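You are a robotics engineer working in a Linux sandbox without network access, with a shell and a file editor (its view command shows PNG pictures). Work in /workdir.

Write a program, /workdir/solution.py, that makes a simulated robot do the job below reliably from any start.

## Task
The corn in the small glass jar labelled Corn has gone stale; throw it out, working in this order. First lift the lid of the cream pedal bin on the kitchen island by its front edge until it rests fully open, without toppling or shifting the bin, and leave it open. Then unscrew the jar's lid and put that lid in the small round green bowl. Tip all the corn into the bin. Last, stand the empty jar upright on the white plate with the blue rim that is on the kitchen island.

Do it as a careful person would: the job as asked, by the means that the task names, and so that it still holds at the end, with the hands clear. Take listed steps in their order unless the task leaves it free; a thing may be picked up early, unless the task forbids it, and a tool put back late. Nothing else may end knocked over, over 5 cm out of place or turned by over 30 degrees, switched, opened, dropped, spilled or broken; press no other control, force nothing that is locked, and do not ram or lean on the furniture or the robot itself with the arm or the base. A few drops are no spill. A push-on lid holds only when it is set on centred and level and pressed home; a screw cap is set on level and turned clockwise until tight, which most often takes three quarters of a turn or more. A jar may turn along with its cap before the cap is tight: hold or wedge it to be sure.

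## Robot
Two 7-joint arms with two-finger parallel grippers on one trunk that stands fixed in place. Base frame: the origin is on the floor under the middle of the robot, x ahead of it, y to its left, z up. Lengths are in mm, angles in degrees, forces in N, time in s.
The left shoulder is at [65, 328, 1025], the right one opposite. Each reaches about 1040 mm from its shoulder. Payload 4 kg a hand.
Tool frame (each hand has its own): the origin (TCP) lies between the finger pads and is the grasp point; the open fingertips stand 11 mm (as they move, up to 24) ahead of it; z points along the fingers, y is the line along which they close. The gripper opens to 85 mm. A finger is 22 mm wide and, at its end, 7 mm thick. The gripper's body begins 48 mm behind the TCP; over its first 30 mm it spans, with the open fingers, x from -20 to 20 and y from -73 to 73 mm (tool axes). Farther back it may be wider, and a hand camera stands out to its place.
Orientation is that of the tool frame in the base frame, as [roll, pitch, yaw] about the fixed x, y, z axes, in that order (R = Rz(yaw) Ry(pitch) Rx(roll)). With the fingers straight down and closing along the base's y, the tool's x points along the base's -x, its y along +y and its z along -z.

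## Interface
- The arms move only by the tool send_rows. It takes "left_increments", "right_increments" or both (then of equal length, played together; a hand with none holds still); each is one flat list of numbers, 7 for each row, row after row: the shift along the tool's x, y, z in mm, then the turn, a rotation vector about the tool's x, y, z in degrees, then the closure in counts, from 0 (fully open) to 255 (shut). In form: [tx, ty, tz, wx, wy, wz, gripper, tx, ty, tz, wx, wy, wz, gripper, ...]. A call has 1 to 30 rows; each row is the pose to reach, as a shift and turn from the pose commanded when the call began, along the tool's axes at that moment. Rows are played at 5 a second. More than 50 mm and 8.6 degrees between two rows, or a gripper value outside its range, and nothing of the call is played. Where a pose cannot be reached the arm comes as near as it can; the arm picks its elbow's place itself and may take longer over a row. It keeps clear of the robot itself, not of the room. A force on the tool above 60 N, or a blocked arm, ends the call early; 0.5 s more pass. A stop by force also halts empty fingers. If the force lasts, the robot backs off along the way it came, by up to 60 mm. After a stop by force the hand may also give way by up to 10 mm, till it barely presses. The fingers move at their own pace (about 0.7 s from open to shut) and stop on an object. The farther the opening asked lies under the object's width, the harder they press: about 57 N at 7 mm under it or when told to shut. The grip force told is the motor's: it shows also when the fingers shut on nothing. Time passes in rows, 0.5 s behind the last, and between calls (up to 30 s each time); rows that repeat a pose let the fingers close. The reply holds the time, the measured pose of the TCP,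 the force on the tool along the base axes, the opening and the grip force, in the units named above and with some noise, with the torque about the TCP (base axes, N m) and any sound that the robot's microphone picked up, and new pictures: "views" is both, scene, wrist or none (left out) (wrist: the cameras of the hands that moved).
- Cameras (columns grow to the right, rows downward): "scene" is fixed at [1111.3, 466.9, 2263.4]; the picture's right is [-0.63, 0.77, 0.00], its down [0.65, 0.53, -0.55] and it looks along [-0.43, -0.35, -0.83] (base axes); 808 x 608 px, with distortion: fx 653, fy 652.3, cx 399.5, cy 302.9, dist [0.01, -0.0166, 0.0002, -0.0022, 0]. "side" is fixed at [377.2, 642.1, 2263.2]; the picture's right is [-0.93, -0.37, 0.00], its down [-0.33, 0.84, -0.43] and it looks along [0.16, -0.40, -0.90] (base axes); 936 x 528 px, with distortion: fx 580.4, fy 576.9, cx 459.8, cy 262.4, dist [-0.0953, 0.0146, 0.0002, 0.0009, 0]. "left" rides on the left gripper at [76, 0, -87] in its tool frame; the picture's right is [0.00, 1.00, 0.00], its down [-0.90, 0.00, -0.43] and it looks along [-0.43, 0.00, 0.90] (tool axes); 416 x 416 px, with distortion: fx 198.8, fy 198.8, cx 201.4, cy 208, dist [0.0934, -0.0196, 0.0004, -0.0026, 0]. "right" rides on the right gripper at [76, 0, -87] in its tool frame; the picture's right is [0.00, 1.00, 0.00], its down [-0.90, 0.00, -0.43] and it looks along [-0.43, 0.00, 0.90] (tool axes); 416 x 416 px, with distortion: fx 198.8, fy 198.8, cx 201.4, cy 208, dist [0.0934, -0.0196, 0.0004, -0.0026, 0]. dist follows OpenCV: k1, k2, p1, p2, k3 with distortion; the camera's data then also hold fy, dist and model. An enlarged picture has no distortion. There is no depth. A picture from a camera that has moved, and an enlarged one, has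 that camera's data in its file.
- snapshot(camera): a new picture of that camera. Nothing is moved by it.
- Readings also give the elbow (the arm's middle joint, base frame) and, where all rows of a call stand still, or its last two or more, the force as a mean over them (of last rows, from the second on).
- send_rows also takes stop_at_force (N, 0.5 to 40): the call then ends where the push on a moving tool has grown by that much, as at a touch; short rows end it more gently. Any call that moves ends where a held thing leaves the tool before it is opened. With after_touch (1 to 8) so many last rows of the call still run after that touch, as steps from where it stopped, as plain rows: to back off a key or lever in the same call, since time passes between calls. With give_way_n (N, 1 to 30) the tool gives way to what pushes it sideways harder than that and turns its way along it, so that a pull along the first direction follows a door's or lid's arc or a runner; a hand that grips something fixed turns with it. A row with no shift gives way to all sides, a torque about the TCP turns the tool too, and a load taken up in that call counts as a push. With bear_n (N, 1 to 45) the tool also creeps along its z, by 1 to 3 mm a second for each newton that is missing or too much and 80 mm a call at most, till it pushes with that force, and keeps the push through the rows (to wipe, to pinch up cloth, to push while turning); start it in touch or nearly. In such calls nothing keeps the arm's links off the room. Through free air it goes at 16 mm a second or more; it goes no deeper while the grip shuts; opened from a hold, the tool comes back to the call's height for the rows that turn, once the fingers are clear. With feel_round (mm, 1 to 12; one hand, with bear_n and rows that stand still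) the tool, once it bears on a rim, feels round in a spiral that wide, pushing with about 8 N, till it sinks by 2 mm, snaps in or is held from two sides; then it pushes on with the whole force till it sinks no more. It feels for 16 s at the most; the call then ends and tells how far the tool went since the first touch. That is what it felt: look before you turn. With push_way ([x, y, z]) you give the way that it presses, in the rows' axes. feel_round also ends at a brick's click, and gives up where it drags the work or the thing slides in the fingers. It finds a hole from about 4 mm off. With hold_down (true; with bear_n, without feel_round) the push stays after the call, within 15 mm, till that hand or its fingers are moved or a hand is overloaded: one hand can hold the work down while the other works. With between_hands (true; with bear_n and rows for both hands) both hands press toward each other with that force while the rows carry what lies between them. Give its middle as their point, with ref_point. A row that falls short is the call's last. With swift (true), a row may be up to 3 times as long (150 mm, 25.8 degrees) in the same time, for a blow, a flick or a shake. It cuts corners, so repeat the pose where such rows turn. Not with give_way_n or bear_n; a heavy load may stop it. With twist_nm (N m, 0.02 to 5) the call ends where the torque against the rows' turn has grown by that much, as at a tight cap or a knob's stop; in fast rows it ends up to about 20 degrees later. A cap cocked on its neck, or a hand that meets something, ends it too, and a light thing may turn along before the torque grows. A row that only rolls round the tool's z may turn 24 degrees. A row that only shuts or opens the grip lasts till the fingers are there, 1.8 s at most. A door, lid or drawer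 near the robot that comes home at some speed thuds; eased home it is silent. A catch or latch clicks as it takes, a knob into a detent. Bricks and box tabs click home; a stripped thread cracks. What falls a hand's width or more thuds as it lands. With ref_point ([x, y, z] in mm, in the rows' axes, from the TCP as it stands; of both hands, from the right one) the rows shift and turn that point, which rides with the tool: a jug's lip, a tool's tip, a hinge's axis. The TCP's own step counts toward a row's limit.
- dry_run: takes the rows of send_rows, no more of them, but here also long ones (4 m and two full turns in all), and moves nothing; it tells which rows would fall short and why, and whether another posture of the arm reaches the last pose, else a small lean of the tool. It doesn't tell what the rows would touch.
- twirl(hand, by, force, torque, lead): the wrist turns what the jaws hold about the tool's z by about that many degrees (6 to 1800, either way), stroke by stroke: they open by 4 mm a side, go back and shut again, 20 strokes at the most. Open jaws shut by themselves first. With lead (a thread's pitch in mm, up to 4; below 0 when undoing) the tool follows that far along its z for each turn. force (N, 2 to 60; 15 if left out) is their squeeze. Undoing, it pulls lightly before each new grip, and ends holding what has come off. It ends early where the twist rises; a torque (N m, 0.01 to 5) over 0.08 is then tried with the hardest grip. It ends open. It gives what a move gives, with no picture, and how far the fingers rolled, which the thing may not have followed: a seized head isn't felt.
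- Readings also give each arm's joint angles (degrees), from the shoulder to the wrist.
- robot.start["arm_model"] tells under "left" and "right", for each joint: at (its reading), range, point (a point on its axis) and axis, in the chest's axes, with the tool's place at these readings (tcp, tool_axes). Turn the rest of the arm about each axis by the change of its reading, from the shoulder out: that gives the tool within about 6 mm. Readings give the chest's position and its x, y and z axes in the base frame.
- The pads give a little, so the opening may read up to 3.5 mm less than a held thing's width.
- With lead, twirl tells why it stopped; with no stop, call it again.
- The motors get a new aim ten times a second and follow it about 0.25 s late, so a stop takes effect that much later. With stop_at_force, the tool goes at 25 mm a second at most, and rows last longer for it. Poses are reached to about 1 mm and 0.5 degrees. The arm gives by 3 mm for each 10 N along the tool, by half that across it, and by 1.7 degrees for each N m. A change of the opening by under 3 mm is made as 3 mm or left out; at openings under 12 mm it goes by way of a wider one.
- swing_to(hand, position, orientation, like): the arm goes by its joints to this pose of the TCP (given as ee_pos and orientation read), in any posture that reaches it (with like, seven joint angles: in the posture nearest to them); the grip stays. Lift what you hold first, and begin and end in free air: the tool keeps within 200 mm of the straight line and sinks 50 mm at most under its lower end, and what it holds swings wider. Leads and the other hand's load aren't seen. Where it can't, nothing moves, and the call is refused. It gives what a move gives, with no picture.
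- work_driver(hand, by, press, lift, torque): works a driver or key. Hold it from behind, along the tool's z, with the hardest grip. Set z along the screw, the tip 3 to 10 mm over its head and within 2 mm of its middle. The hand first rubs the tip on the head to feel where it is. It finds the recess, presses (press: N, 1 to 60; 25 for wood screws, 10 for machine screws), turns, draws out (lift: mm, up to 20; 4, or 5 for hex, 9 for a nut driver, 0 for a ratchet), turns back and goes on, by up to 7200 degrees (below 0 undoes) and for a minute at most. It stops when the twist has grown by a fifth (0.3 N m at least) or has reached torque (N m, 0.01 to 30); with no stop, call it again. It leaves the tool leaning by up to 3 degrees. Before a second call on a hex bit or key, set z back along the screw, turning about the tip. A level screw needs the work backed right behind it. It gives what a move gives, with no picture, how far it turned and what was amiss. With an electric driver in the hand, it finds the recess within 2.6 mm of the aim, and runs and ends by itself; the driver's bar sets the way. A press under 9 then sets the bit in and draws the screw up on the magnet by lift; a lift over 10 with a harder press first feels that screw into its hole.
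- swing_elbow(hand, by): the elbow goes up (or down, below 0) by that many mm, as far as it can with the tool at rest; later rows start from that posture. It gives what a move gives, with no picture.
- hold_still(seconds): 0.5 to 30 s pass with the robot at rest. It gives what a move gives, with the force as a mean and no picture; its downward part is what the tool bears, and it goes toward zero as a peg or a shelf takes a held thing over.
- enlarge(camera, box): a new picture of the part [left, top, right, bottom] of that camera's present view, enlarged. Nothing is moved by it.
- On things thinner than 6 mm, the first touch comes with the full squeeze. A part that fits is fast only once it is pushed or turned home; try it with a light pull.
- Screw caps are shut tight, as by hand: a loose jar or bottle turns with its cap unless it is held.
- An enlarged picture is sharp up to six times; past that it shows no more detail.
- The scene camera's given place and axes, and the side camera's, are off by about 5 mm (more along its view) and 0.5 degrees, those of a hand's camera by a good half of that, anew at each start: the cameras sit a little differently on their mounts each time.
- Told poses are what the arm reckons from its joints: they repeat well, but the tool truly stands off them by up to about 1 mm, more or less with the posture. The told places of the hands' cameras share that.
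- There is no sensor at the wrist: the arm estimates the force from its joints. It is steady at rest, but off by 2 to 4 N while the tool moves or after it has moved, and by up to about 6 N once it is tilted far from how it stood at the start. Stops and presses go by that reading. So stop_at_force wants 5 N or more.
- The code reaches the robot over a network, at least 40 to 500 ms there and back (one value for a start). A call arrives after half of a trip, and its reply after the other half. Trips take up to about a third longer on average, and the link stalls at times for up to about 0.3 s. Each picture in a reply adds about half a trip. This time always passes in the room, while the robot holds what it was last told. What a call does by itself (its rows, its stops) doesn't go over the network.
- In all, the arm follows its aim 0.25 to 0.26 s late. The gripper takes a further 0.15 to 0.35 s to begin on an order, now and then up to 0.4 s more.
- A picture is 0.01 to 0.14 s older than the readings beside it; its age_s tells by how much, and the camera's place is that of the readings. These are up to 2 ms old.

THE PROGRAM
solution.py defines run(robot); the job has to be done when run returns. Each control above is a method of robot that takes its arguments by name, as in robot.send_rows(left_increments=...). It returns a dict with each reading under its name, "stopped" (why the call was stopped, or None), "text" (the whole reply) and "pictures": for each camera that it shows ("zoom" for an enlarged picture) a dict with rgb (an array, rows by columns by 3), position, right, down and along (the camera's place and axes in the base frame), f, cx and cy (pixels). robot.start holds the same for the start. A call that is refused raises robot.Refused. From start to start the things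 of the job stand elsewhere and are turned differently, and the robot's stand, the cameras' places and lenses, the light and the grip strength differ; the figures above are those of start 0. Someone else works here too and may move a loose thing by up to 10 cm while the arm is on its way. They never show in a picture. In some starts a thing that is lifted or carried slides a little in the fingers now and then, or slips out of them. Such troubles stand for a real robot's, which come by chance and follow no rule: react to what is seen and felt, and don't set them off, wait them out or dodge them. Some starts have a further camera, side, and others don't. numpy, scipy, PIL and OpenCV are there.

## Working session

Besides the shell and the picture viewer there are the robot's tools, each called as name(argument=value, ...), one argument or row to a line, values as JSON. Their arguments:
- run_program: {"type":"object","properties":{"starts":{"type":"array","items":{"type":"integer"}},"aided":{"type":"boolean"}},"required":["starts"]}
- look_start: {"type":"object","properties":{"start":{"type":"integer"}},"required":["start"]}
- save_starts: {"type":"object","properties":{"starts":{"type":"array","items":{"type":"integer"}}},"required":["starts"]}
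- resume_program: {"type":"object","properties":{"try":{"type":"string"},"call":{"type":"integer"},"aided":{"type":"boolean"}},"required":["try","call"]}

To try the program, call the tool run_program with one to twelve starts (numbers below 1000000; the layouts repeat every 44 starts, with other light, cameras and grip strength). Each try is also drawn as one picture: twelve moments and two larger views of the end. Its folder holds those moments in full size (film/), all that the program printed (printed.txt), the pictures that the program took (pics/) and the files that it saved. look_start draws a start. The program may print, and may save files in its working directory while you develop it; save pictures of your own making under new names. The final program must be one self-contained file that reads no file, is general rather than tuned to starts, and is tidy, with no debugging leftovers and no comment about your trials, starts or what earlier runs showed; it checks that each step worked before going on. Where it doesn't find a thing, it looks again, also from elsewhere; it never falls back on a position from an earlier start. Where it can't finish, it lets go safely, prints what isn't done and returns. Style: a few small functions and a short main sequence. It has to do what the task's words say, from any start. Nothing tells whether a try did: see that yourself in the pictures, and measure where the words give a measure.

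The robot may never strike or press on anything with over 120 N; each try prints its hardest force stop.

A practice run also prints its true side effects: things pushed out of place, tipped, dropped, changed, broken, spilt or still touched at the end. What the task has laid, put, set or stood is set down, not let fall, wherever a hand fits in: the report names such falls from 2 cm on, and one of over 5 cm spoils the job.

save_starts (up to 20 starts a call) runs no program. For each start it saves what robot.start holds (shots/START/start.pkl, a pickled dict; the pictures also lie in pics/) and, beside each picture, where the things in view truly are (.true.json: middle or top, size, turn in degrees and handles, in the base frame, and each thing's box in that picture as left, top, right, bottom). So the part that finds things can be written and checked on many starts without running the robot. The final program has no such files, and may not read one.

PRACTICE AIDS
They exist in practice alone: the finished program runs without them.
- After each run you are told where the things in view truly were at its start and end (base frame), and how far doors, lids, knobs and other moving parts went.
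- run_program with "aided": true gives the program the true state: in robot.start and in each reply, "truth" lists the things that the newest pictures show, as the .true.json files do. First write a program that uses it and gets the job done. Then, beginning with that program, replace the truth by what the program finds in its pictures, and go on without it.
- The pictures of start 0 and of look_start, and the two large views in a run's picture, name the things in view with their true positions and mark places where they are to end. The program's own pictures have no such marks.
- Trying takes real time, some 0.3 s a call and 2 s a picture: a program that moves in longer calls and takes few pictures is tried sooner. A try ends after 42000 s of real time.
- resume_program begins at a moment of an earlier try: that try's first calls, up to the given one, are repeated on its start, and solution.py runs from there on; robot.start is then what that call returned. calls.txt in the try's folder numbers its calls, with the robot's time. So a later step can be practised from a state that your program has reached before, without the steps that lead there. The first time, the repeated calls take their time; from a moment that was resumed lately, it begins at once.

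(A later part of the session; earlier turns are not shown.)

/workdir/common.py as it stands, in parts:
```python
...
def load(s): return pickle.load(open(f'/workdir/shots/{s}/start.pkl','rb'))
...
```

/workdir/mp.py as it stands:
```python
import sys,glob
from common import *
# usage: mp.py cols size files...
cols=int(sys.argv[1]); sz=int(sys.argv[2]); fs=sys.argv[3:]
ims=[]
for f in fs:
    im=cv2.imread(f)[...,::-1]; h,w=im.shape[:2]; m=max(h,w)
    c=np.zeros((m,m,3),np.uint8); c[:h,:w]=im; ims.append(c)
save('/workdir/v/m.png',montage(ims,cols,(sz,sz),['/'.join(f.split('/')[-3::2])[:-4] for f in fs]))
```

run_program(
  starts=[22,4,5,7,8,9,10,15],
  aided=true,
)

```text
start 22: the program ran to its end; ended at 129 s after 49 calls; force stops 0; side effects: none; picture: runs/012_start22/film.png
truly, at the start (base frame, mm): pedal bin lid middle [664.0, -71.0, 1303.0], turned to -0.0 degrees (shut 0.0, open 94.0); corn storage jar middle [663.0, 338.0, 999.0], turned -138.0 degrees; enamel bowl middle [493.0, 101.0, 961.0], turned 67.0 degrees; pedal bin middle [665.0, -71.0, 1112.0], turned -45.0 degrees; plate middle [908.0, -362.0, 949.0], turned -61.0 degrees; pedal middle [559.0, -177.0, 979.0], turned to -0.0 degrees (shut 0.0, open 6.0); lid middle [663.0, 338.0, 1052.0], turned -138.0 degrees; lid middle [665.0, 198.0, 1052.0], turned -55.0 degrees; red peas storage jar middle [665.0, 198.0, 999.0], turned -55.0 degrees
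truly, at the end (base frame, mm): pedal bin lid middle [769.0, 34.0, 1414.0], turned to 94.0 degrees (shut 0.0, open 94.0); corn storage jar middle [907.0, -361.0, 1003.0], turned 133.0 degrees; enamel bowl middle [493.0, 101.0, 961.0], turned 68.0 degrees; pedal bin middle [665.0, -71.0, 1112.0], turned -45.0 degrees; plate middle [907.0, -362.0, 949.0], turned -61.0 degrees; pedal middle [559.0, -177.0, 979.0], turned to -0.0 degrees (shut 0.0, open 6.0); nutmeg grater middle [1039.0, -177.0, 948.0], turned 143.0 degrees; wooden mortar middle [905.0, -14.0, 993.0], turned 135.0 degrees; lid middle [665.0, 198.0, 1052.0], turned -55.0 degrees; lid middle [494.0, 101.0, 953.0], turned 157.0 degrees; red peas storage jar middle [665.0, 198.0, 999.0], turned -55.0 degrees
truly, parts that move: pedal bin lid turns from 0 (shut) to 94 (open) degrees: -0 at the start, -0 to 94 on the way, 94 at the end; pedal turns from 0 (shut) to 6 (open) degrees: -0 at the start, -0 to -0 on the way, -0 at the end
jar in left [ 2. -2. 58.] 0
jar in right [ 1.  0. 58.] 1
['fingers rolled: -310.0', 'strokes: 2', 'stopped: it has come off its thread and is still held']
q7 -118.5 turn 0.0

start 4: the program ran to its end; ended at 120 s after 49 calls; force stops 0; side effects: none; picture: runs/012_start4/film.png
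truly, at the start (base frame, mm): pedal bin lid middle [664.0, 211.0, 1303.0], turned to -0.0 degrees (shut 0.0, open 94.0); corn storage jar middle [654.0, 605.0, 999.0], turned -55.0 degrees; enamel bowl middle [472.0, 380.0, 961.0], turned 153.0 degrees; pedal bin middle [665.0, 212.0, 1112.0], turned -45.0 degrees; plate middle [943.0, -74.0, 949.0], turned 79.0 degrees; pedal middle [559.0, 106.0, 979.0], turned to -0.0 degrees (shut 0.0, open 6.0); lid middle [665.0, 481.0, 1052.0], turned -55.0 degrees; red peas storage jar middle [665.0, 481.0, 999.0], turned -55.0 degrees; lid middle [654.0, 605.0, 1052.0], turned -55.0 degrees
truly, at the end (base frame, mm): pedal bin lid middle [769.0, 317.0, 1414.0], turned to 94.0 degrees (shut 0.0, open 94.0); corn storage jar middle [933.0, -78.0, 1003.0], turned -149.0 degrees; enamel bowl middle [472.0, 380.0, 961.0], turned 152.0 degrees; pedal bin middle [665.0, 212.0, 1112.0], turned -45.0 degrees; plate middle [943.0, -74.0, 949.0], turned 79.0 degrees; lid middle [472.0, 381.0, 953.0], turned -139.0 degrees; lid middle [665.0, 481.0, 1052.0], turned -55.0 degrees; pedal middle [559.0, 106.0, 979.0], turned to -0.0 degrees (shut 0.0, open 6.0); nutmeg grater middle [1039.0, 106.0, 948.0], turned 143.0 degrees; red peas storage jar middle [665.0, 481.0, 999.0], turned -55.0 degrees; wooden mortar middle [905.0, 269.0, 993.0], turned 135.0 degrees
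truly, parts that move: pedal bin lid turns from 0 (shut) to 94 (open) degrees: -0 at the start, -0 to 94 on the way, 94 at the end; pedal turns from 0 (shut) to 6 (open) degrees: -0 at the start, -0 to -0 on the way, -0 at the end
jar in left [ 0.  1. 58.] 0
jar in right [ 2.  0. 59.] 0
['fingers rolled: -310.0', 'strokes: 2', 'stopped: it has come off its thread and is still held']
q7 -118.2 turn 0.10000000000002274

start 5: the program ran to its end; ended at 135 s after 49 calls; force stops 0; side effects: none; picture: runs/012_start5/film.png
truly, at the start (base frame, mm): pedal bin lid middle [664.0, 211.0, 1303.0], turned to -0.0 degrees (shut 0.0, open 94.0); corn storage jar middle [654.0, 605.0, 999.0], turned -55.0 degrees; enamel bowl middle [480.0, 349.0, 961.0], turned -58.0 degrees; pedal bin middle [665.0, 212.0, 1112.0], turned -45.0 degrees; plate middle [932.0, -76.0, 949.0], turned -96.0 degrees; pedal middle [559.0, 106.0, 979.0], turned to -0.0 degrees (shut 0.0, open 6.0); lid middle [665.0, 481.0, 1052.0], turned -55.0 degrees; red peas storage jar middle [665.0, 481.0, 999.0], turned -55.0 degrees; lid middle [654.0, 605.0, 1052.0], turned -55.0 degrees
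truly, at the end (base frame, mm): pedal bin lid middle [769.0, 317.0, 1414.0], turned to 94.0 degrees (shut 0.0, open 94.0); corn storage jar middle [933.0, -76.0, 1003.0], turned -149.0 degrees; enamel bowl middle [480.0, 349.0, 961.0], turned -59.0 degrees; pedal bin middle [665.0, 212.0, 1112.0], turned -45.0 degrees; plate middle [932.0, -76.0, 949.0], turned -96.0 degrees; lid middle [480.0, 349.0, 953.0], turned -143.0 degrees; pedal middle [558.0, 106.0, 979.0], turned to -0.0 degrees (shut 0.0, open 6.0); lid middle [665.0, 481.0, 1052.0], turned -55.0 degrees; red peas storage jar middle [665.0, 481.0, 999.0], turned -55.0 degrees; nutmeg grater middle [1039.0, 106.0, 948.0], turned 143.0 degrees; wooden mortar middle [905.0, 269.0, 993.0], turned 135.0 degrees
truly, parts that move: pedal bin lid turns from 0 (shut) to 94 (open) degrees: -0 at the start, -0 to 94 on the way, 94 at the end; pedal turns from 0 (shut) to 6 (open) degrees: -0 at the start, -0 to -0 on the way, -0 at the end
jar in left [ 0.  0. 58.] 0
jar in right [ 0.  0. 59.] 0
['fingers rolled: -310.0', 'strokes: 2', 'stopped: it has come off its thread and is still held']
q7 -119.3 turn 0.10000000000002274

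start 7: the program ran to its end; ended at 129 s after 49 calls; force stops 0; side effects: none; picture: runs/012_start7/film.png
truly, at the start (base frame, mm): pedal bin lid middle [664.0, 211.0, 1303.0], turned to -0.0 degrees (shut 0.0, open 94.0); corn storage jar middle [654.0, 605.0, 999.0], turned -55.0 degrees; enamel bowl middle [505.0, 402.0, 961.0], turned 18.0 degrees; pedal bin middle [665.0, 212.0, 1112.0], turned -45.0 degrees; plate middle [911.0, -30.0, 949.0], turned 23.0 degrees; pedal middle [559.0, 106.0, 979.0], turned to -0.0 degrees (shut 0.0, open 6.0); lid middle [665.0, 481.0, 1052.0], turned -55.0 degrees; red peas storage jar middle [665.0, 481.0, 999.0], turned -55.0 degrees; lid middle [654.0, 605.0, 1052.0], turned -55.0 degrees
truly, at the end (base frame, mm): pedal bin lid middle [769.0, 317.0, 1414.0], turned to 94.0 degrees (shut 0.0, open 94.0); corn storage jar middle [912.0, -30.0, 1003.0], turned -146.0 degrees; enamel bowl middle [505.0, 401.0, 961.0], turned 17.0 degrees; pedal bin middle [665.0, 212.0, 1112.0], turned -45.0 degrees; plate middle [911.0, -30.0, 949.0], turned 23.0 degrees; lid middle [506.0, 400.0, 953.0], turned -145.0 degrees; pedal middle [559.0, 106.0, 979.0], turned to -0.0 degrees (shut 0.0, open 6.0); lid middle [665.0, 481.0, 1052.0], turned -55.0 degrees; nutmeg grater middle [1039.0, 106.0, 948.0], turned 143.0 degrees; red peas storage jar middle [665.0, 481.0, 999.0], turned -55.0 degrees; wooden mortar middle [905.0, 269.0, 993.0], turned 135.0 degrees
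truly, parts that move: pedal bin lid turns from 0 (shut) to 94 (open) degrees: -0 at the start, -0 to 94 on the way, 94 at the end; pedal turns from 0 (shut) to 6 (open) degrees: -0 at the start, -0 to -0 on the way, -0 at the end
jar in left [-1.  1. 59.] 0
jar in right [ 0.  0. 58.] 0
['fingers rolled: -310.0', 'strokes: 2', 'stopped: it has come off its thread and is still held']
q7 -119.2 turn -0.10000000000002274

start 8: the program ran to its end; ended at 126 s after 49 calls; force stops 0; side effects: none; picture: runs/012_start8/film.png
truly, at the start (base frame, mm): pedal bin lid middle [699.0, 247.0, 1303.0], turned to -0.0 degrees (shut 0.0, open 94.0); corn storage jar middle [689.0, 640.0, 999.0], turned -55.0 degrees; enamel bowl middle [486.0, 417.0, 961.0], turned -73.0 degrees; pedal bin middle [700.0, 247.0, 1112.0], turned -45.0 degrees; plate middle [993.0, -95.0, 949.0], turned 175.0 degrees; pedal middle [594.0, 141.0, 979.0], turned to -0.0 degrees (shut 0.0, open 6.0); lid middle [700.0, 516.0, 1052.0], turned -55.0 degrees; red peas storage jar middle [700.0, 516.0, 999.0], turned -55.0 degrees; lid middle [689.0, 640.0, 1052.0], turned -55.0 degrees
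truly, at the end (base frame, mm): pedal bin lid middle [805.0, 352.0, 1414.0], turned to 94.0 degrees (shut 0.0, open 94.0); corn storage jar middle [989.0, -97.0, 1003.0], turned -151.0 degrees; enamel bowl middle [487.0, 417.0, 961.0], turned -73.0 degrees; pedal bin middle [700.0, 247.0, 1112.0], turned -45.0 degrees; plate middle [993.0, -95.0, 949.0], turned 175.0 degrees; lid middle [487.0, 417.0, 953.0], turned -147.0 degrees; lid middle [700.0, 516.0, 1052.0], turned -55.0 degrees; nutmeg grater middle [1075.0, 141.0, 948.0], turned 143.0 degrees; pedal middle [594.0, 141.0, 979.0], turned to -0.0 degrees (shut 0.0, open 6.0); red peas storage jar middle [700.0, 516.0, 999.0], turned -55.0 degrees
truly, parts that move: pedal bin lid turns from 0 (shut) to 94 (open) degrees: -0 at the start, -0 to 94 on the way, 94 at the end; pedal turns from 0 (shut) to 6 (open) degrees: -0 at the start, -0 to -0 on the way, -0 at the end
jar in left [-1.  0. 59.] 0
jar in right [ 1.  0. 59.] 0
['fingers rolled: -310.0', 'strokes: 2', 'stopped: it has come off its thread and is still held']
q7 -119.1 turn 0.19999999999998863

start 9: the program ran to its end; ended at 124 s after 49 calls; force stops 0; side effects: none; picture: runs/012_start9/film.png
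truly, at the start (base frame, mm): pedal bin lid middle [664.0, 141.0, 1303.0], turned to -0.0 degrees (shut 0.0, open 94.0); corn storage jar middle [654.0, 534.0, 999.0], turned -55.0 degrees; enamel bowl middle [471.0, 279.0, 961.0], turned -141.0 degrees; pedal bin middle [665.0, 141.0, 1112.0], turned -45.0 degrees; plate middle [814.0, -76.0, 949.0], turned 46.0 degrees; lid middle [665.0, 410.0, 1052.0], turned -55.0 degrees; red peas storage jar middle [665.0, 410.0, 999.0], turned -55.0 degrees; lid middle [654.0, 534.0, 1052.0], turned -55.0 degrees; pedal middle [559.0, 35.0, 979.0], turned to -0.0 degrees (shut 0.0, open 6.0); pestle middle [775.0, 370.0, 961.0], turned -135.0 degrees
truly, at the end (base frame, mm): pedal bin lid middle [769.0, 246.0, 1414.0], turned to 94.0 degrees (shut 0.0, open 94.0); corn storage jar middle [803.0, -81.0, 1003.0], turned -146.0 degrees; enamel bowl middle [471.0, 279.0, 961.0], turned -140.0 degrees; pedal bin middle [665.0, 141.0, 1112.0], turned -45.0 degrees; plate middle [814.0, -76.0, 949.0], turned 46.0 degrees; pedal middle [559.0, 35.0, 979.0], turned to -0.0 degrees (shut 0.0, open 6.0); lid middle [471.0, 279.0, 953.0], turned -140.0 degrees; lid middle [665.0, 410.0, 1052.0], turned -55.0 degrees; red peas storage jar middle [665.0, 410.0, 999.0], turned -55.0 degrees; wooden mortar middle [905.0, 198.0, 993.0], turned 135.0 degrees; nutmeg grater middle [1039.0, 35.0, 948.0], turned 143.0 degrees
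truly, parts that move: pedal bin lid turns from 0 (shut) to 94 (open) degrees: -0 at the start, -0 to 94 on the way, 94 at the end; pedal turns from 0 (shut) to 6 (open) degrees: -0 at the start, -0 to -0 on the way, -0 at the end
jar in left [ 0.  0. 57.] 1
jar in right [ 2.  0. 59.] 1
['fingers rolled: -310.0', 'strokes: 2', 'stopped: it has come off its thread and is still held']
q7 -119.2 turn -0.0999999999999659

start 10: the program ran to its end; ended at 135 s after 56 calls; force stops 0; side effects: none; picture: runs/012_start10/film.png
truly, at the start (base frame, mm): pedal bin lid middle [664.0, 282.0, 1303.0], turned to -0.0 degrees (shut 0.0, open 94.0); corn storage jar middle [654.0, 675.0, 999.0], turned -55.0 degrees; enamel bowl middle [459.0, 467.0, 961.0], turned 52.0 degrees; pedal bin middle [665.0, 283.0, 1112.0], turned -45.0 degrees; plate middle [937.0, -36.0, 949.0], turned -118.0 degrees; pedal middle [559.0, 177.0, 979.0], turned to -0.0 degrees (shut 0.0, open 6.0); lid middle [665.0, 552.0, 1052.0], turned -55.0 degrees; red peas storage jar middle [665.0, 552.0, 999.0], turned -55.0 degrees; lid middle [654.0, 675.0, 1052.0], turned -55.0 degrees
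truly, at the end (base frame, mm): pedal bin lid middle [769.0, 387.0, 1414.0], turned to 94.0 degrees (shut 0.0, open 94.0); corn storage jar middle [932.0, -37.0, 1003.0], turned -146.0 degrees; enamel bowl middle [459.0, 467.0, 961.0], turned 52.0 degrees; pedal bin middle [665.0, 283.0, 1112.0], turned -45.0 degrees; plate middle [937.0, -36.0, 949.0], turned -118.0 degrees; lid middle [460.0, 467.0, 953.0], turned -133.0 degrees; lid middle [665.0, 552.0, 1052.0], turned -55.0 degrees; pedal middle [559.0, 177.0, 979.0], turned to -0.0 degrees (shut 0.0, open 6.0); red peas storage jar middle [665.0, 552.0, 999.0], turned -55.0 degrees; nutmeg grater middle [1039.0, 177.0, 948.0], turned 143.0 degrees
truly, parts that move: pedal bin lid turns from 0 (shut) to 94 (open) degrees: -0 at the start, -0 to 94 on the way, 94 at the end; pedal turns from 0 (shut) to 6 (open) degrees: -0 at the start, -0 to -0 on the way, -0 at the end
lift STOP stopped in row 5 (left hand): the held thing left the tool; the commanded pose is now the measured one
lost jar
jar in left [ 2. -1. 60.] 1
jar in right [ 0.  0. 59.] 1
['fingers rolled: -310.0', 'strokes: 2', 'stopped: it has come off its thread and is still held']
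q7 -118.5 turn 0.0

start 15: the program ran to its end; ended at 124 s after 49 calls; force stops 0; side effects: none; picture: runs/012_start15/film.png
truly, at the start (base frame, mm): pedal bin lid middle [629.0, 247.0, 1303.0], turned to -0.0 degrees (shut 0.0, open 94.0); corn storage jar middle [619.0, 640.0, 999.0], turned -55.0 degrees; enamel bowl middle [472.0, 462.0, 961.0], turned -71.0 degrees; pedal bin middle [629.0, 247.0, 1112.0], turned -45.0 degrees; plate middle [787.0, 18.0, 949.0], turned -57.0 degrees; pedal middle [523.0, 141.0, 979.0], turned to -0.0 degrees (shut 0.0, open 6.0); lid middle [629.0, 516.0, 1052.0], turned -55.0 degrees; red peas storage jar middle [629.0, 516.0, 999.0], turned -55.0 degrees; lid middle [619.0, 640.0, 1052.0], turned -55.0 degrees; pestle middle [740.0, 476.0, 961.0], turned -135.0 degrees
truly, at the end (base frame, mm): pedal bin lid middle [734.0, 352.0, 1414.0], turned to 94.0 degrees (shut 0.0, open 94.0); corn storage jar middle [786.0, 20.0, 1003.0], turned -149.0 degrees; enamel bowl middle [472.0, 462.0, 961.0], turned -72.0 degrees; pedal bin middle [629.0, 247.0, 1112.0], turned -45.0 degrees; plate middle [787.0, 18.0, 949.0], turned -57.0 degrees; lid middle [472.0, 463.0, 953.0], turned -150.0 degrees; pedal middle [523.0, 141.0, 979.0], turned to -0.0 degrees (shut 0.0, open 6.0); lid middle [629.0, 516.0, 1052.0], turned -55.0 degrees; red peas storage jar middle [629.0, 516.0, 999.0], turned -55.0 degrees; wooden mortar middle [870.0, 304.0, 993.0], turned 135.0 degrees; nutmeg grater middle [1004.0, 141.0, 948.0], turned 143.0 degrees
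truly, parts that move: pedal bin lid turns from 0 (shut) to 94 (open) degrees: -0 at the start, -0 to 94 on the way, 94 at the end; pedal turns from 0 (shut) to 6 (open) degrees: -0 at the start, -0 to -0 on the way, -0 at the end
jar in left [-1.  2. 59.] 0
jar in right [ 0.  0. 59.] 0
['fingers rolled: -310.0', 'strokes: 2', 'stopped: it has come off its thread and is still held']
q7 -119.0 turn 0.0
```

```bash
cd /workdir; ls; cat common.py lib_cam.py lib_motion.py ex_base.py ex6.py; nproc; free -g
```

```text
common.py
ex1.py
ex2.py
ex3.py
ex4.py
ex5.py
ex6.py
ex_base.py
k2.py
kin.py
lg.py
lib_cam.py
lib_motion.py
mp.py
pics
runs
shots
solution.py
start0
summ.py
v
import pickle,json,glob,os,numpy as np,cv2
def load(s): return pickle.load(open(f'/workdir/shots/{s}/start.pkl','rb'))
def truth(s):
    T={}
    for f in glob.glob(f'/workdir/shots/{s}/pics/*.true.json'):
        for t in json.load(open(f))['things']:
            if t['name']!='lid': T[t['name']]=t
    return T
def starts(): return sorted(int(os.path.basename(p)) for p in glob.glob('/workdir/shots/*'))
def montage(ims,cols,size,labels=None):
    out=[]
    for i,im in enumerate(ims):
        im=cv2.resize(im,size,interpolation=cv2.INTER_AREA if im.shape[1]>size[0] else cv2.INTER_CUBIC).copy()
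        if labels: cv2.putText(im,str(labels[i]),(4,18),0,0.6,(255,255,0),2)
        out.append(im)
    while len(out)%cols: out.append(np.zeros_like(out[0]))
    return np.vstack([np.hstack(out[i:i+cols]) for i in range(0,len(out),cols)])
def save(n,im): cv2.imwrite(n,im[...,::-1] if im.ndim==3 else im)
def pic(f):
    f=f[:-4] if f.endswith('.png') else f
    p=json.load(open(f+'.json'))
    p={k:(np.array(v) if isinstance(v,list) else v) for k,v in p.items()}
    p['rgb']=cv2.imread(f+'.png')[...,::-1].copy(); return p
import numpy as np, cv2
def project(pic, P):
    d = np.asarray(P, float) - pic['position']
    z = d @ np.asarray(pic['along'])
    z = np.where(z > 1., z, np.nan)
    x, y = d @ np.asarray(pic['right']) / z, d @ np.asarray(pic['down']) / z
    if 'dist' in pic:
        k1, k2, p1, p2, k3 = pic['dist']
        r2 = x * x + y * y
        k = np.where(r2 < 2.6, 1 + k1 * r2 + k2 * r2 ** 2 + k3 * r2 ** 3, np.nan)
        x, y = x * k + 2 * p1 * x * y + p2 * (r2 + 2 * x * x), y * k + p1 * (r2 + 2 * y * y) + 2 * p2 * x * y
    return np.stack([pic['f'] * x + pic['cx'], pic.get('fy', pic['f']) * y + pic['cy']], -1)
def ray(pic, uv):
    K = np.array([[pic['f'], 0, pic['cx']], [0, pic.get('fy', pic['f']), pic['cy']], [0, 0, 1]])
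    xy = cv2.undistortPoints(np.asarray(uv, float).reshape(-1, 1, 2), K, np.asarray(pic.get('dist', np.zeros(5)), float))[:, 0]
    return xy[:, :1] * pic['right'] + xy[:, 1:] * pic['down'] + pic['along']
def onplane(pic, uv, z):
    d = ray(pic, uv); return pic['position'] + d * ((z - pic['position'][2]) / d[:, 2:])
import numpy as np, cv2, pickle
from scipy.spatial.transform import Rotation as Rot

UP = np.array([0., 0., 1.])
def unit(v):
    v = np.asarray(v, float); return v / np.linalg.norm(v)
def heading(deg):
    return np.array([np.cos(np.radians(deg)), np.sin(np.radians(deg)), 0.])
def turn(axis, deg):
    return Rot.from_rotvec(unit(axis) * np.radians(deg)).as_matrix()
def tool(head, pitch, roll=0.):
    """fingers toward head, pitched down by pitch; roll 0 = camera on the upper side"""
    z = heading(head) * np.cos(np.radians(pitch)) - UP * np.sin(np.radians(pitch))
    y = heading(head - 90)
    return np.column_stack([np.cross(y, z), y, z]) @ turn(UP, roll)

class Rig:
    def __init__(s, robot):
        s.robot = robot; s.last = robot.start; s.grip = {'left': 0, 'right': 0}; s.n = 0
    def call(s, name, **k):
        r = getattr(s.robot, name)(**k)
        if 'left_ee_pos' in r: s.last = r
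        return r
    def pose(s, h):
        return np.array(s.last[h + '_ee_pos']), Rot.from_euler('xyz', s.last[h + '_orientation'], degrees=True).as_matrix()
    def rows(s, h, poses, grips=None):
        p0, R0 = s.pose(h); out = []
        for i, (p, R) in enumerate(poses):
            out += list(R0.T @ (p - p0)) + list(Rot.from_matrix(R0.T @ R).as_rotvec(degrees=True)) + [s.grip[h] if grips is None else grips[i]]
        return [float(v) for v in out]
    def path(s, h, keys, step=40., astep=7.):
        p0, R0 = s.pose(h); out = []
        for p, R in keys:
            p = np.asarray(p, float)
            w = Rot.from_matrix(R0.T @ R).as_rotvec()
            n = max(1, int(np.ceil(max(np.linalg.norm(p - p0) / step, np.degrees(np.linalg.norm(w)) / astep))))
            out += [(p0 + (p - p0) * k / n, R0 @ Rot.from_rotvec(w * k / n).as_matrix()) for k in range(1, n + 1)]
            p0, R0 = p, R
        return out
    def move(s, h, keys, step=40., astep=7., **k):
        poses = s.path(h, keys, step, astep)
        n = int(np.ceil(len(poses) / 30)); m = int(np.ceil(len(poses) / n))
        for i in range(0, len(poses), m):
            r = s.call('send_rows', **{h + '_increments': s.rows(h, poses[i:i + m])}, **k)
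            if r['stopped']: break
        return r
    def setgrip(s, h, g):
        s.grip[h] = g
        return s.call('send_rows', **{h + '_increments': [0, 0, 0, 0, 0, 0, g]})
    def swing(s, h, p, R, like=None):
        k = {} if like is None else {'like': [float(v) for v in like]}
        return s.call('swing_to', hand=h, position=[float(v) for v in p], orientation=[float(v) for v in Rot.from_matrix(R).as_euler('xyz', degrees=True)], **k)
    def show(s, h, tag=''):
        r = s.last
        print(tag, 't', r['clock'], r[h + '_ee_pos'], r[h + '_orientation'], 'F', r[h + '_ft_force'], 'T', r[h + '_wrist_torque'], 'op', r[h + '_opening'], r[h + '_grasp_force'], 'q', r[h + '_joint angles'], 'el', r[h + '_elbow'], r['stopped'] or '')

def extra(r):
    return [l for l in r['text'].split('\n') if not l.startswith(('left_', 'right_', 'chest', 'clock'))]
def tget(r):
    T = r['truth']
    T = T['things'] if isinstance(T, dict) else T
    return {t['name']: t for t in T}
def lid_pose(B, inward, ang, head, rho=262.):
    pivot = B * [1, 1, 0] + 126 * inward + UP * 1289
    a = np.radians(ang)
    out, n = -inward * np.cos(a) + UP * np.sin(a), inward * np.sin(a) + UP * np.cos(a)
    R = tool(head + 10 * ang / 90, -25 * max(ang, 0) / 90, 180)
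    tip = pivot + rho * out - n * (1 + 11 * abs(R[:, 0] @ n) + 7 * abs(R[:, 1] @ n))
    return tip - 24 * R[:, 2], R
def azim(v): return np.degrees(np.arctan2(v[1], v[0]))
SH = {'left': np.array([65., 328, 1025]), 'right': np.array([65., -328, 1025])}
def counts(mm): return int(round(np.clip((85 - mm) / 85 * 255, 0, 255)))
def open_lid(g, B, face=45.):
    inward = heading(face)
    tab = B - 136 * inward
    head = np.clip(azim(tab - SH['left']) + 35, 0, 45)
    p, R = lid_pose(B, inward, -3, head)
    p0, R0 = g.pose('left')
    g.move('left', [(p0 * [1, 1, 0] + UP * 1250, R0), (p - 100 * R[:, 2] + UP * 60, tool(head, 25, 180))], views='wrist')
    g.move('left', [(p - 70 * R[:, 2], R)], views='wrist')
    g.setgrip('left', 255)
    g.move('left', [(p, R)], step=15)
    g.move('left', [lid_pose(B, inward, a, head) for a in np.r_[np.linspace(0, 88, 24), 90, 92, 93.5, 94.5, 95]], step=45)
    p, R = g.pose('left')
    g.move('left', [(p - 150 * R[:, 2], R)])
    g.grip['left'] = 0
    g.move('left', [(B * [1, 1, 0] + [-230, 130, 1440], tool(10, 20, 180))], views='wrist')

def tell(g, tag, *names):
    T = tget(g.robot.snapshot(camera='scene'))
    print(tag, [(n, T[n]['centre'], T[n].get('tilt'), T[n].get('yaw')) for n in names if n in T])

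import json, warnings
warnings.simplefilter('ignore')
class LogRig(Rig):
    log = []
    tag = ''
    def call(s, name, **k):
        r = Rig.call(s, name, **k)
        s.log.append(dict(tag=s.tag, name=name, t=r.get('clock'), truth=r.get('truth'), stopped=r['stopped'], extra=extra(r), **{k: v for k, v in r.items() if k.startswith(('left_', 'right_'))}))
        s.log[-1]['pics'] = {c: p['position'].tolist() for c, p in r['pictures'].items()}
        json.dump(s.log, open('log.json', 'w'))
        if r['stopped'] and 'as much as was asked' not in r['stopped'] and name != 'twirl': print(s.tag, 'STOP', r['stopped'])
        for l in extra(r):
            if 'reach' in l or 'sound' in l.lower() or 'heard' in l: print(s.tag, l)
        return r
    def where(s, n):
        for cam in ('scene', 'side', 'left', 'right'):
            T = tget(s.call('snapshot', camera=cam))
            if n in T: return np.array(T[n]['centre']) * [1, 1, 0]

def run(robot):
    g = LogRig(robot)
    T = tget(robot.start)
    B = np.array(T['pedal bin']['centre']) * [1, 1, 0]
    g.tag = 'lid'; open_lid(g, B, T['pedal bin']['yaw'] + 90)
    g.tag = 'survey'; g.move('left', [(np.array([400, B[1] + 330, 1230]), tool(10, 70, 180))], views='wrist')
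    g.tag = 'tojar'
    for attempt in range(6):
        J = g.where('corn storage jar')
        for d in (120, 60, 0):
            J = np.array(tget(g.last).get('corn storage jar', {'centre': J})['centre']) * [1, 1, 0]
            h = azim(J - SH['left']); R = tool(h, 65, 180); p = J + UP * 1059
            g.move('left', [(p - d * R[:, 2], R)], step=40 if d > 100 else 20, views='wrist')
        g.tag = 'grip'; g.setgrip('left', 255)
        g.tag = 'lift'; g.move('left', [(p + UP * 130, R)], step=20, views='wrist')
        if g.last['left_opening'] > 55 and not g.last['stopped']: break
        print('lost jar'); g.setgrip('left', 0)
    H = np.array([380., 330, 1010])
    g.tag = 'carry'; g.move('left', [(H + UP * 178, tool(-15, 65, 180)), (H + UP * 119, tool(-15, 65, 180))], step=25, views='wrist')
    RR = tool(75, 0)
    g.tag = 'swing'; g.swing('right', H + UP * 62 - 200 * RR[:, 2], RR, like=[30, 41, -20, 131, 15, -67, 17])
    g.tag = 'approach'; g.move('right', [(H + UP * 62 - 100 * RR[:, 2], RR)], views='wrist')
    T = tget(g.last); C = np.array(T['corn storage jar']['centre']); print('jar in left', C - H, T['corn storage jar']['tilt']); H = C - UP * 59
    g.move('right', [(H + UP * 62 - 80 * RR[:, 2], RR), (H + UP * 62, RR)], step=15, views='wrist')
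    g.tag = 'take'; g.setgrip('right', 255)
    if g.last['right_opening'] < 60: return
    g.setgrip('left', 0)
    p, R = g.pose('left')
    RL = tool(-10, 90, 180)
    g.tag = 'regrip'; g.move('left', [(p + UP * 50, R), (H + UP * 168, RL)], views='wrist'); g.call('snapshot', camera='right')
    T = tget(g.last); C = np.array(T['corn storage jar']['centre']); print('jar in right', C - H, T['corn storage jar']['tilt']); H = C - UP * 59
    g.move('left', [(H + UP * 123, RL)], step=15)
    g.tag = 'twirl'
    for k in range(4):
        r = g.call('twirl', hand='left', by=-720, force=40, torque=3, lead=-3); print(extra(r))
        if r['left_opening'] < 66: break
    g.grip['left'] = 255
    p, R = g.pose('left')
    g.tag = 'lidup'; g.move('left', [(p + UP * 45, R)], step=15, stop_at_force=12)
    q, Q = g.pose('right')
    B = g.where('pedal bin'); a = azim(B - SH['right'])
    q = q - 170 * Q[:, 2]
    g.tag = 'wait'; g.move('right', [(q, Q), (q * [1, 1, 0] + UP * 1400, Q), (B - 150 * heading(a) + UP * 1420, tool(a, 0))], step=30, views='wrist')
    p, R0 = g.pose('left'); q7 = g.last['left_joint angles'][6]
    R = tool(120, 90); dturn = (120 - azim(R0[:, 0]) + 180) % 360 - 180
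    print('q7', q7, 'turn', dturn)
    if abs(q7 - dturn) > 160: dturn -= 360 * np.sign(dturn)
    g.tag = 'tobowl'; g.move('left', [(p, turn(UP, dturn * k / 4) @ R0) for k in range(1, 5)])
    W = g.where('enamel bowl')
    for z in (1140, 1040, 985):
        W = np.array(tget(g.last).get('enamel bowl', {'centre': W})['centre']) * [1, 1, 0]
        g.move('left', [(W + UP * z, R)], step=25, views='wrist')
    g.tag = 'down'; g.move('left', [(W + UP * 950, R)], step=3, stop_at_force=6, views='wrist')
    g.setgrip('left', counts(74))
    p, R = g.pose('left')
    g.tag = 'away'; g.move('left', [(p + UP * 120, R)], step=30, views='wrist'); g.move('left', [(np.array([330, 450, 1150]), R)])
    B = g.where('pedal bin')
    def pour(roll):
        R = tool(a, 0, roll)
        return B - 10 * heading(45) + UP * 1385 - 58 * R[:, 0] * [1, 1, 0], R
    g.tag = 'overbin'; g.move('right', [pour(0)], step=30, views='wrist')
    g.tag = 'pour'; g.move('right', [pour(-x) for x in np.r_[np.linspace(0, 70, 11)[1:], np.linspace(70, 140, 21)[1:], np.linspace(140, 180, 9)[1:]]], astep=8, views='wrist')
    g.tag = 'back'; g.move('right', [pour(-x) for x in np.linspace(180, 0, 25)[1:]], astep=8, views='wrist')
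    P = g.where('plate'); b = azim(P - SH['right']); R = tool(b, 0)
    g.tag = 'toplate'; g.move('right', [(P - 120 * R[:, 2] + UP * 1385, R), (P - 200 * R[:, 2] + UP * 1060, R)], step=30, views='wrist')
    P = g.where('plate')
    for d in (100, 0):
        P = np.array(tget(g.last).get('plate', {'centre': P})['centre']) * [1, 1, 0]; g.move('right', [(P + UP * 1045 - d * R[:, 2], R)], step=20, views='wrist')
    g.tag = 'set'; g.move('right', [(P + UP * 985, R)], step=3, stop_at_force=6, views='wrist')
    g.setgrip('right', 0)
    p, R = g.pose('right')
    g.move('right', [(p - 70 * R[:, 2] + UP * 10, R), (p - 150 * R[:, 2] + UP * 100, R)], step=15, views='wrist')
2
               total        used        free      shared  buff/cache   available
Mem:               3           0           3           0           0           3
Swap:              0           0           0
```

```bash
cd /workdir; ls runs runs/012_start4 runs/012_start4/pics | head -150; python3 -c "
import json
L=json.load(open('runs/012_start4/log.json'))
for i,l in enumerate(L): print(i,l['tag'],l['name'],l['t'],list(l['pics']))
print(json.dumps(L[3]['truth'])[:3000])
"
```

```text
runs:
004_start0
005_start0
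005_start22
006_start1
007_start1
008_start1
009_start1
010_start1
011_start2
011_start22
011_start3
011_start6
012_start10
012_start15
012_start22
012_start4
012_start5
012_start7
012_start8
012_start9

runs/012_start4:
calls.txt
film
film.png
log.json
pics
printed.txt
solution.py

runs/012_start4/pics:
000_left.json
000_left.png
000_right.json
000_right.png
000_scene.json
000_scene.png
000_side.json
000_side.png
001_left.json
001_left.png
002_left.json
002_left.png
009_left.json
009_left.png
010_left.json
010_left.png
012_scene.json
012_scene.png
013_left.json
013_left.png
014_left.json
014_left.png
015_left.json
015_left.png
018_left.json
018_left.png
019_left.json
019_left.png
023_right.json
023_right.png
024_right.json
024_right.png
028_left.json
028_left.png
029_right.json
029_right.png
034_scene.json
034_scene.png
035_right.json
035_right.png
038_scene.json
038_scene.png
039_left.json
039_left.png
040_left.json
040_left.png
041_left.json
041_left.png
042_left.json
042_left.png
045_left.json
045_left.png
047_scene.json
047_scene.png
048_right.json
048_right.png
049_right.json
049_right.png
051_right.json
051_right.png
052_right.json
052_right.png
054_scene.json
054_scene.png
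055_right.json
055_right.png
056_scene.json
056_scene.png
057_right.json
057_right.png
058_right.json
058_right.png
059_right.json
059_right.png
062_right.json
062_right.png
0 lid send_rows 3.4 ['left']
1 lid send_rows 4.8 ['left']
2 lid send_rows 6.4 []
3 lid send_rows 8.0 []
4 lid send_rows 14.3 []
5 lid send_rows 15.7 []
6 lid send_rows 17.9 ['left']
7 survey send_rows 20.2 ['left']
8 tojar snapshot None ['scene']
9 tojar send_rows 22.1 ['left']
10 tojar send_rows 23.4 ['left']
11 tojar send_rows 24.8 ['left']
12 grip send_rows 26.9 []
13 lift send_rows 28.8 ['left']
14 carry send_rows 33.3 ['left']
15 swing swing_to 43.3 []
16 approach send_rows 44.5 ['right']
17 approach send_rows 46.6 ['right']
18 take send_rows 48.5 []
19 take send_rows 49.9 []
20 regrip send_rows 51.6 ['left']
21 regrip snapshot None ['right']
22 regrip send_rows 53.1 []
23 twirl twirl 65.7 []
24 lidup send_rows 68.0 []
25 lidup snapshot None ['scene']
26 wait send_rows 74.0 ['right']
27 tobowl send_rows 75.4 []
28 tobowl snapshot None ['scene']
29 tobowl send_rows 77.1 ['left']
30 tobowl send_rows 78.7 ['left']
31 tobowl send_rows 79.8 ['left']
32 down send_rows 82.3 ['left']
33 down send_rows 83.5 []
34 away send_rows 84.8 ['left']
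35 away send_rows 87.2 []
36 away snapshot None ['scene']
37 overbin send_rows 88.8 ['right']
38 pour send_rows 93.2 ['right']
39 pour send_rows 97.7 ['right']
40 back send_rows 103.2 ['right']
41 back snapshot None ['scene']
42 toplate send_rows 108.7 ['right']
43 toplate snapshot None ['scene']
44 toplate send_rows 110.7 ['right']
45 toplate send_rows 112.3 ['right']
46 set send_rows 115.9 ['right']
47 set send_rows 117.1 []
48 set send_rows 120.5 ['right']
[{"name": "pedal bin lid", "centre": [664.0, 211.0, 1303.0], "handles": [[568.0, 115.0, 1291.0]], "moves": "turns", "axis": [-0.71, 0.71, 0.0], "pivot": [753.0, 301.0, 1289.0], "now": -0.0, "shut_open": [0.0, 94.0]}, {"name": "corn storage jar", "centre": [654.0, 605.0, 999.0], "size": [76.0, 76.0, 118.0], "yaw": -55.0, "tilt": 0, "foot_top_z": [940.0, 1058.0]}, {"name": "enamel bowl", "centre": [472.0, 380.0, 961.0], "size": [140.0, 140.0, 41.0], "yaw": 153.0, "tilt": 0, "foot_top_z": [940.0, 981.0]}, {"name": "pedal bin", "centre": [665.0, 212.0, 1112.0], "size": [250.0, 250.0, 345.0], "yaw": -45.0, "tilt": 0, "foot_top_z": [940.0, 1285.0]}, {"name": "plate", "centre": [943.0, -74.0, 949.0], "size": [200.0, 200.0, 18.0], "yaw": 79.0, "tilt": 0, "foot_top_z": [940.0, 958.0]}, {"name": "pedal", "centre": [559.0, 106.0, 979.0], "handles": [[556.0, 104.0, 984.0]], "moves": "turns", "axis": [0.71, -0.71, 0.0], "pivot": [732.0, 279.0, 976.0], "now": -0.0, "shut_open": [0.0, 6.0]}, {"name": "lid", "centre": [665.0, 481.0, 1052.0], "size": [65.0, 64.0, 18.0], "yaw": -55.0, "tilt": 0, "foot_top_z": [1043.0, 1061.0]}]
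```

View /workdir/start0/pics/000_scene.png

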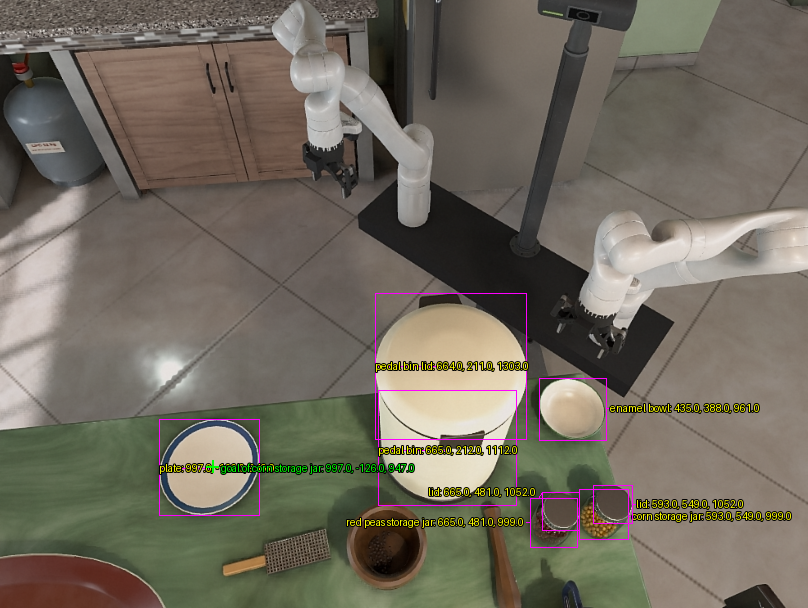

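```bash
cd /workdir; P=runs/012_start4/pics; python3 mp.py 4 416 $P/000_left.png $P/000_right.png $P/001_left.png $P/002_left.png $P/009_left.png $P/010_left.png $P/013_left.png $P/014_left.png $P/015_left.png $P/018_left.png $P/019_left.png $P/023_right.png; cp v/m.png v/m1.png; python3 mp.py 4 416 $P/024_right.png $P/028_left.png $P/029_right.png $P/035_right.png $P/039_left.png $P/040_left.png $P/045_left.png $P/048_right.png $P/052_right.png $P/055_right.png $P/057_right.png $P/062_right.png; cat $P/010_left.json
```

```text
{"position": [300.5, 524.3, 1285.0], "right": [-0.1715, 0.9851, -0.0082], "down": [0.692, 0.1263, 0.7107], "along": [0.7012, 0.1162, -0.7033], "f": 198.8, "cx": 201.4, "cy": 208.0, "fy": 198.8, "dist": [0.0934, -0.0196, 0.0004, -0.0026, 0], "model": "radial", "age_s": 0.036}
```

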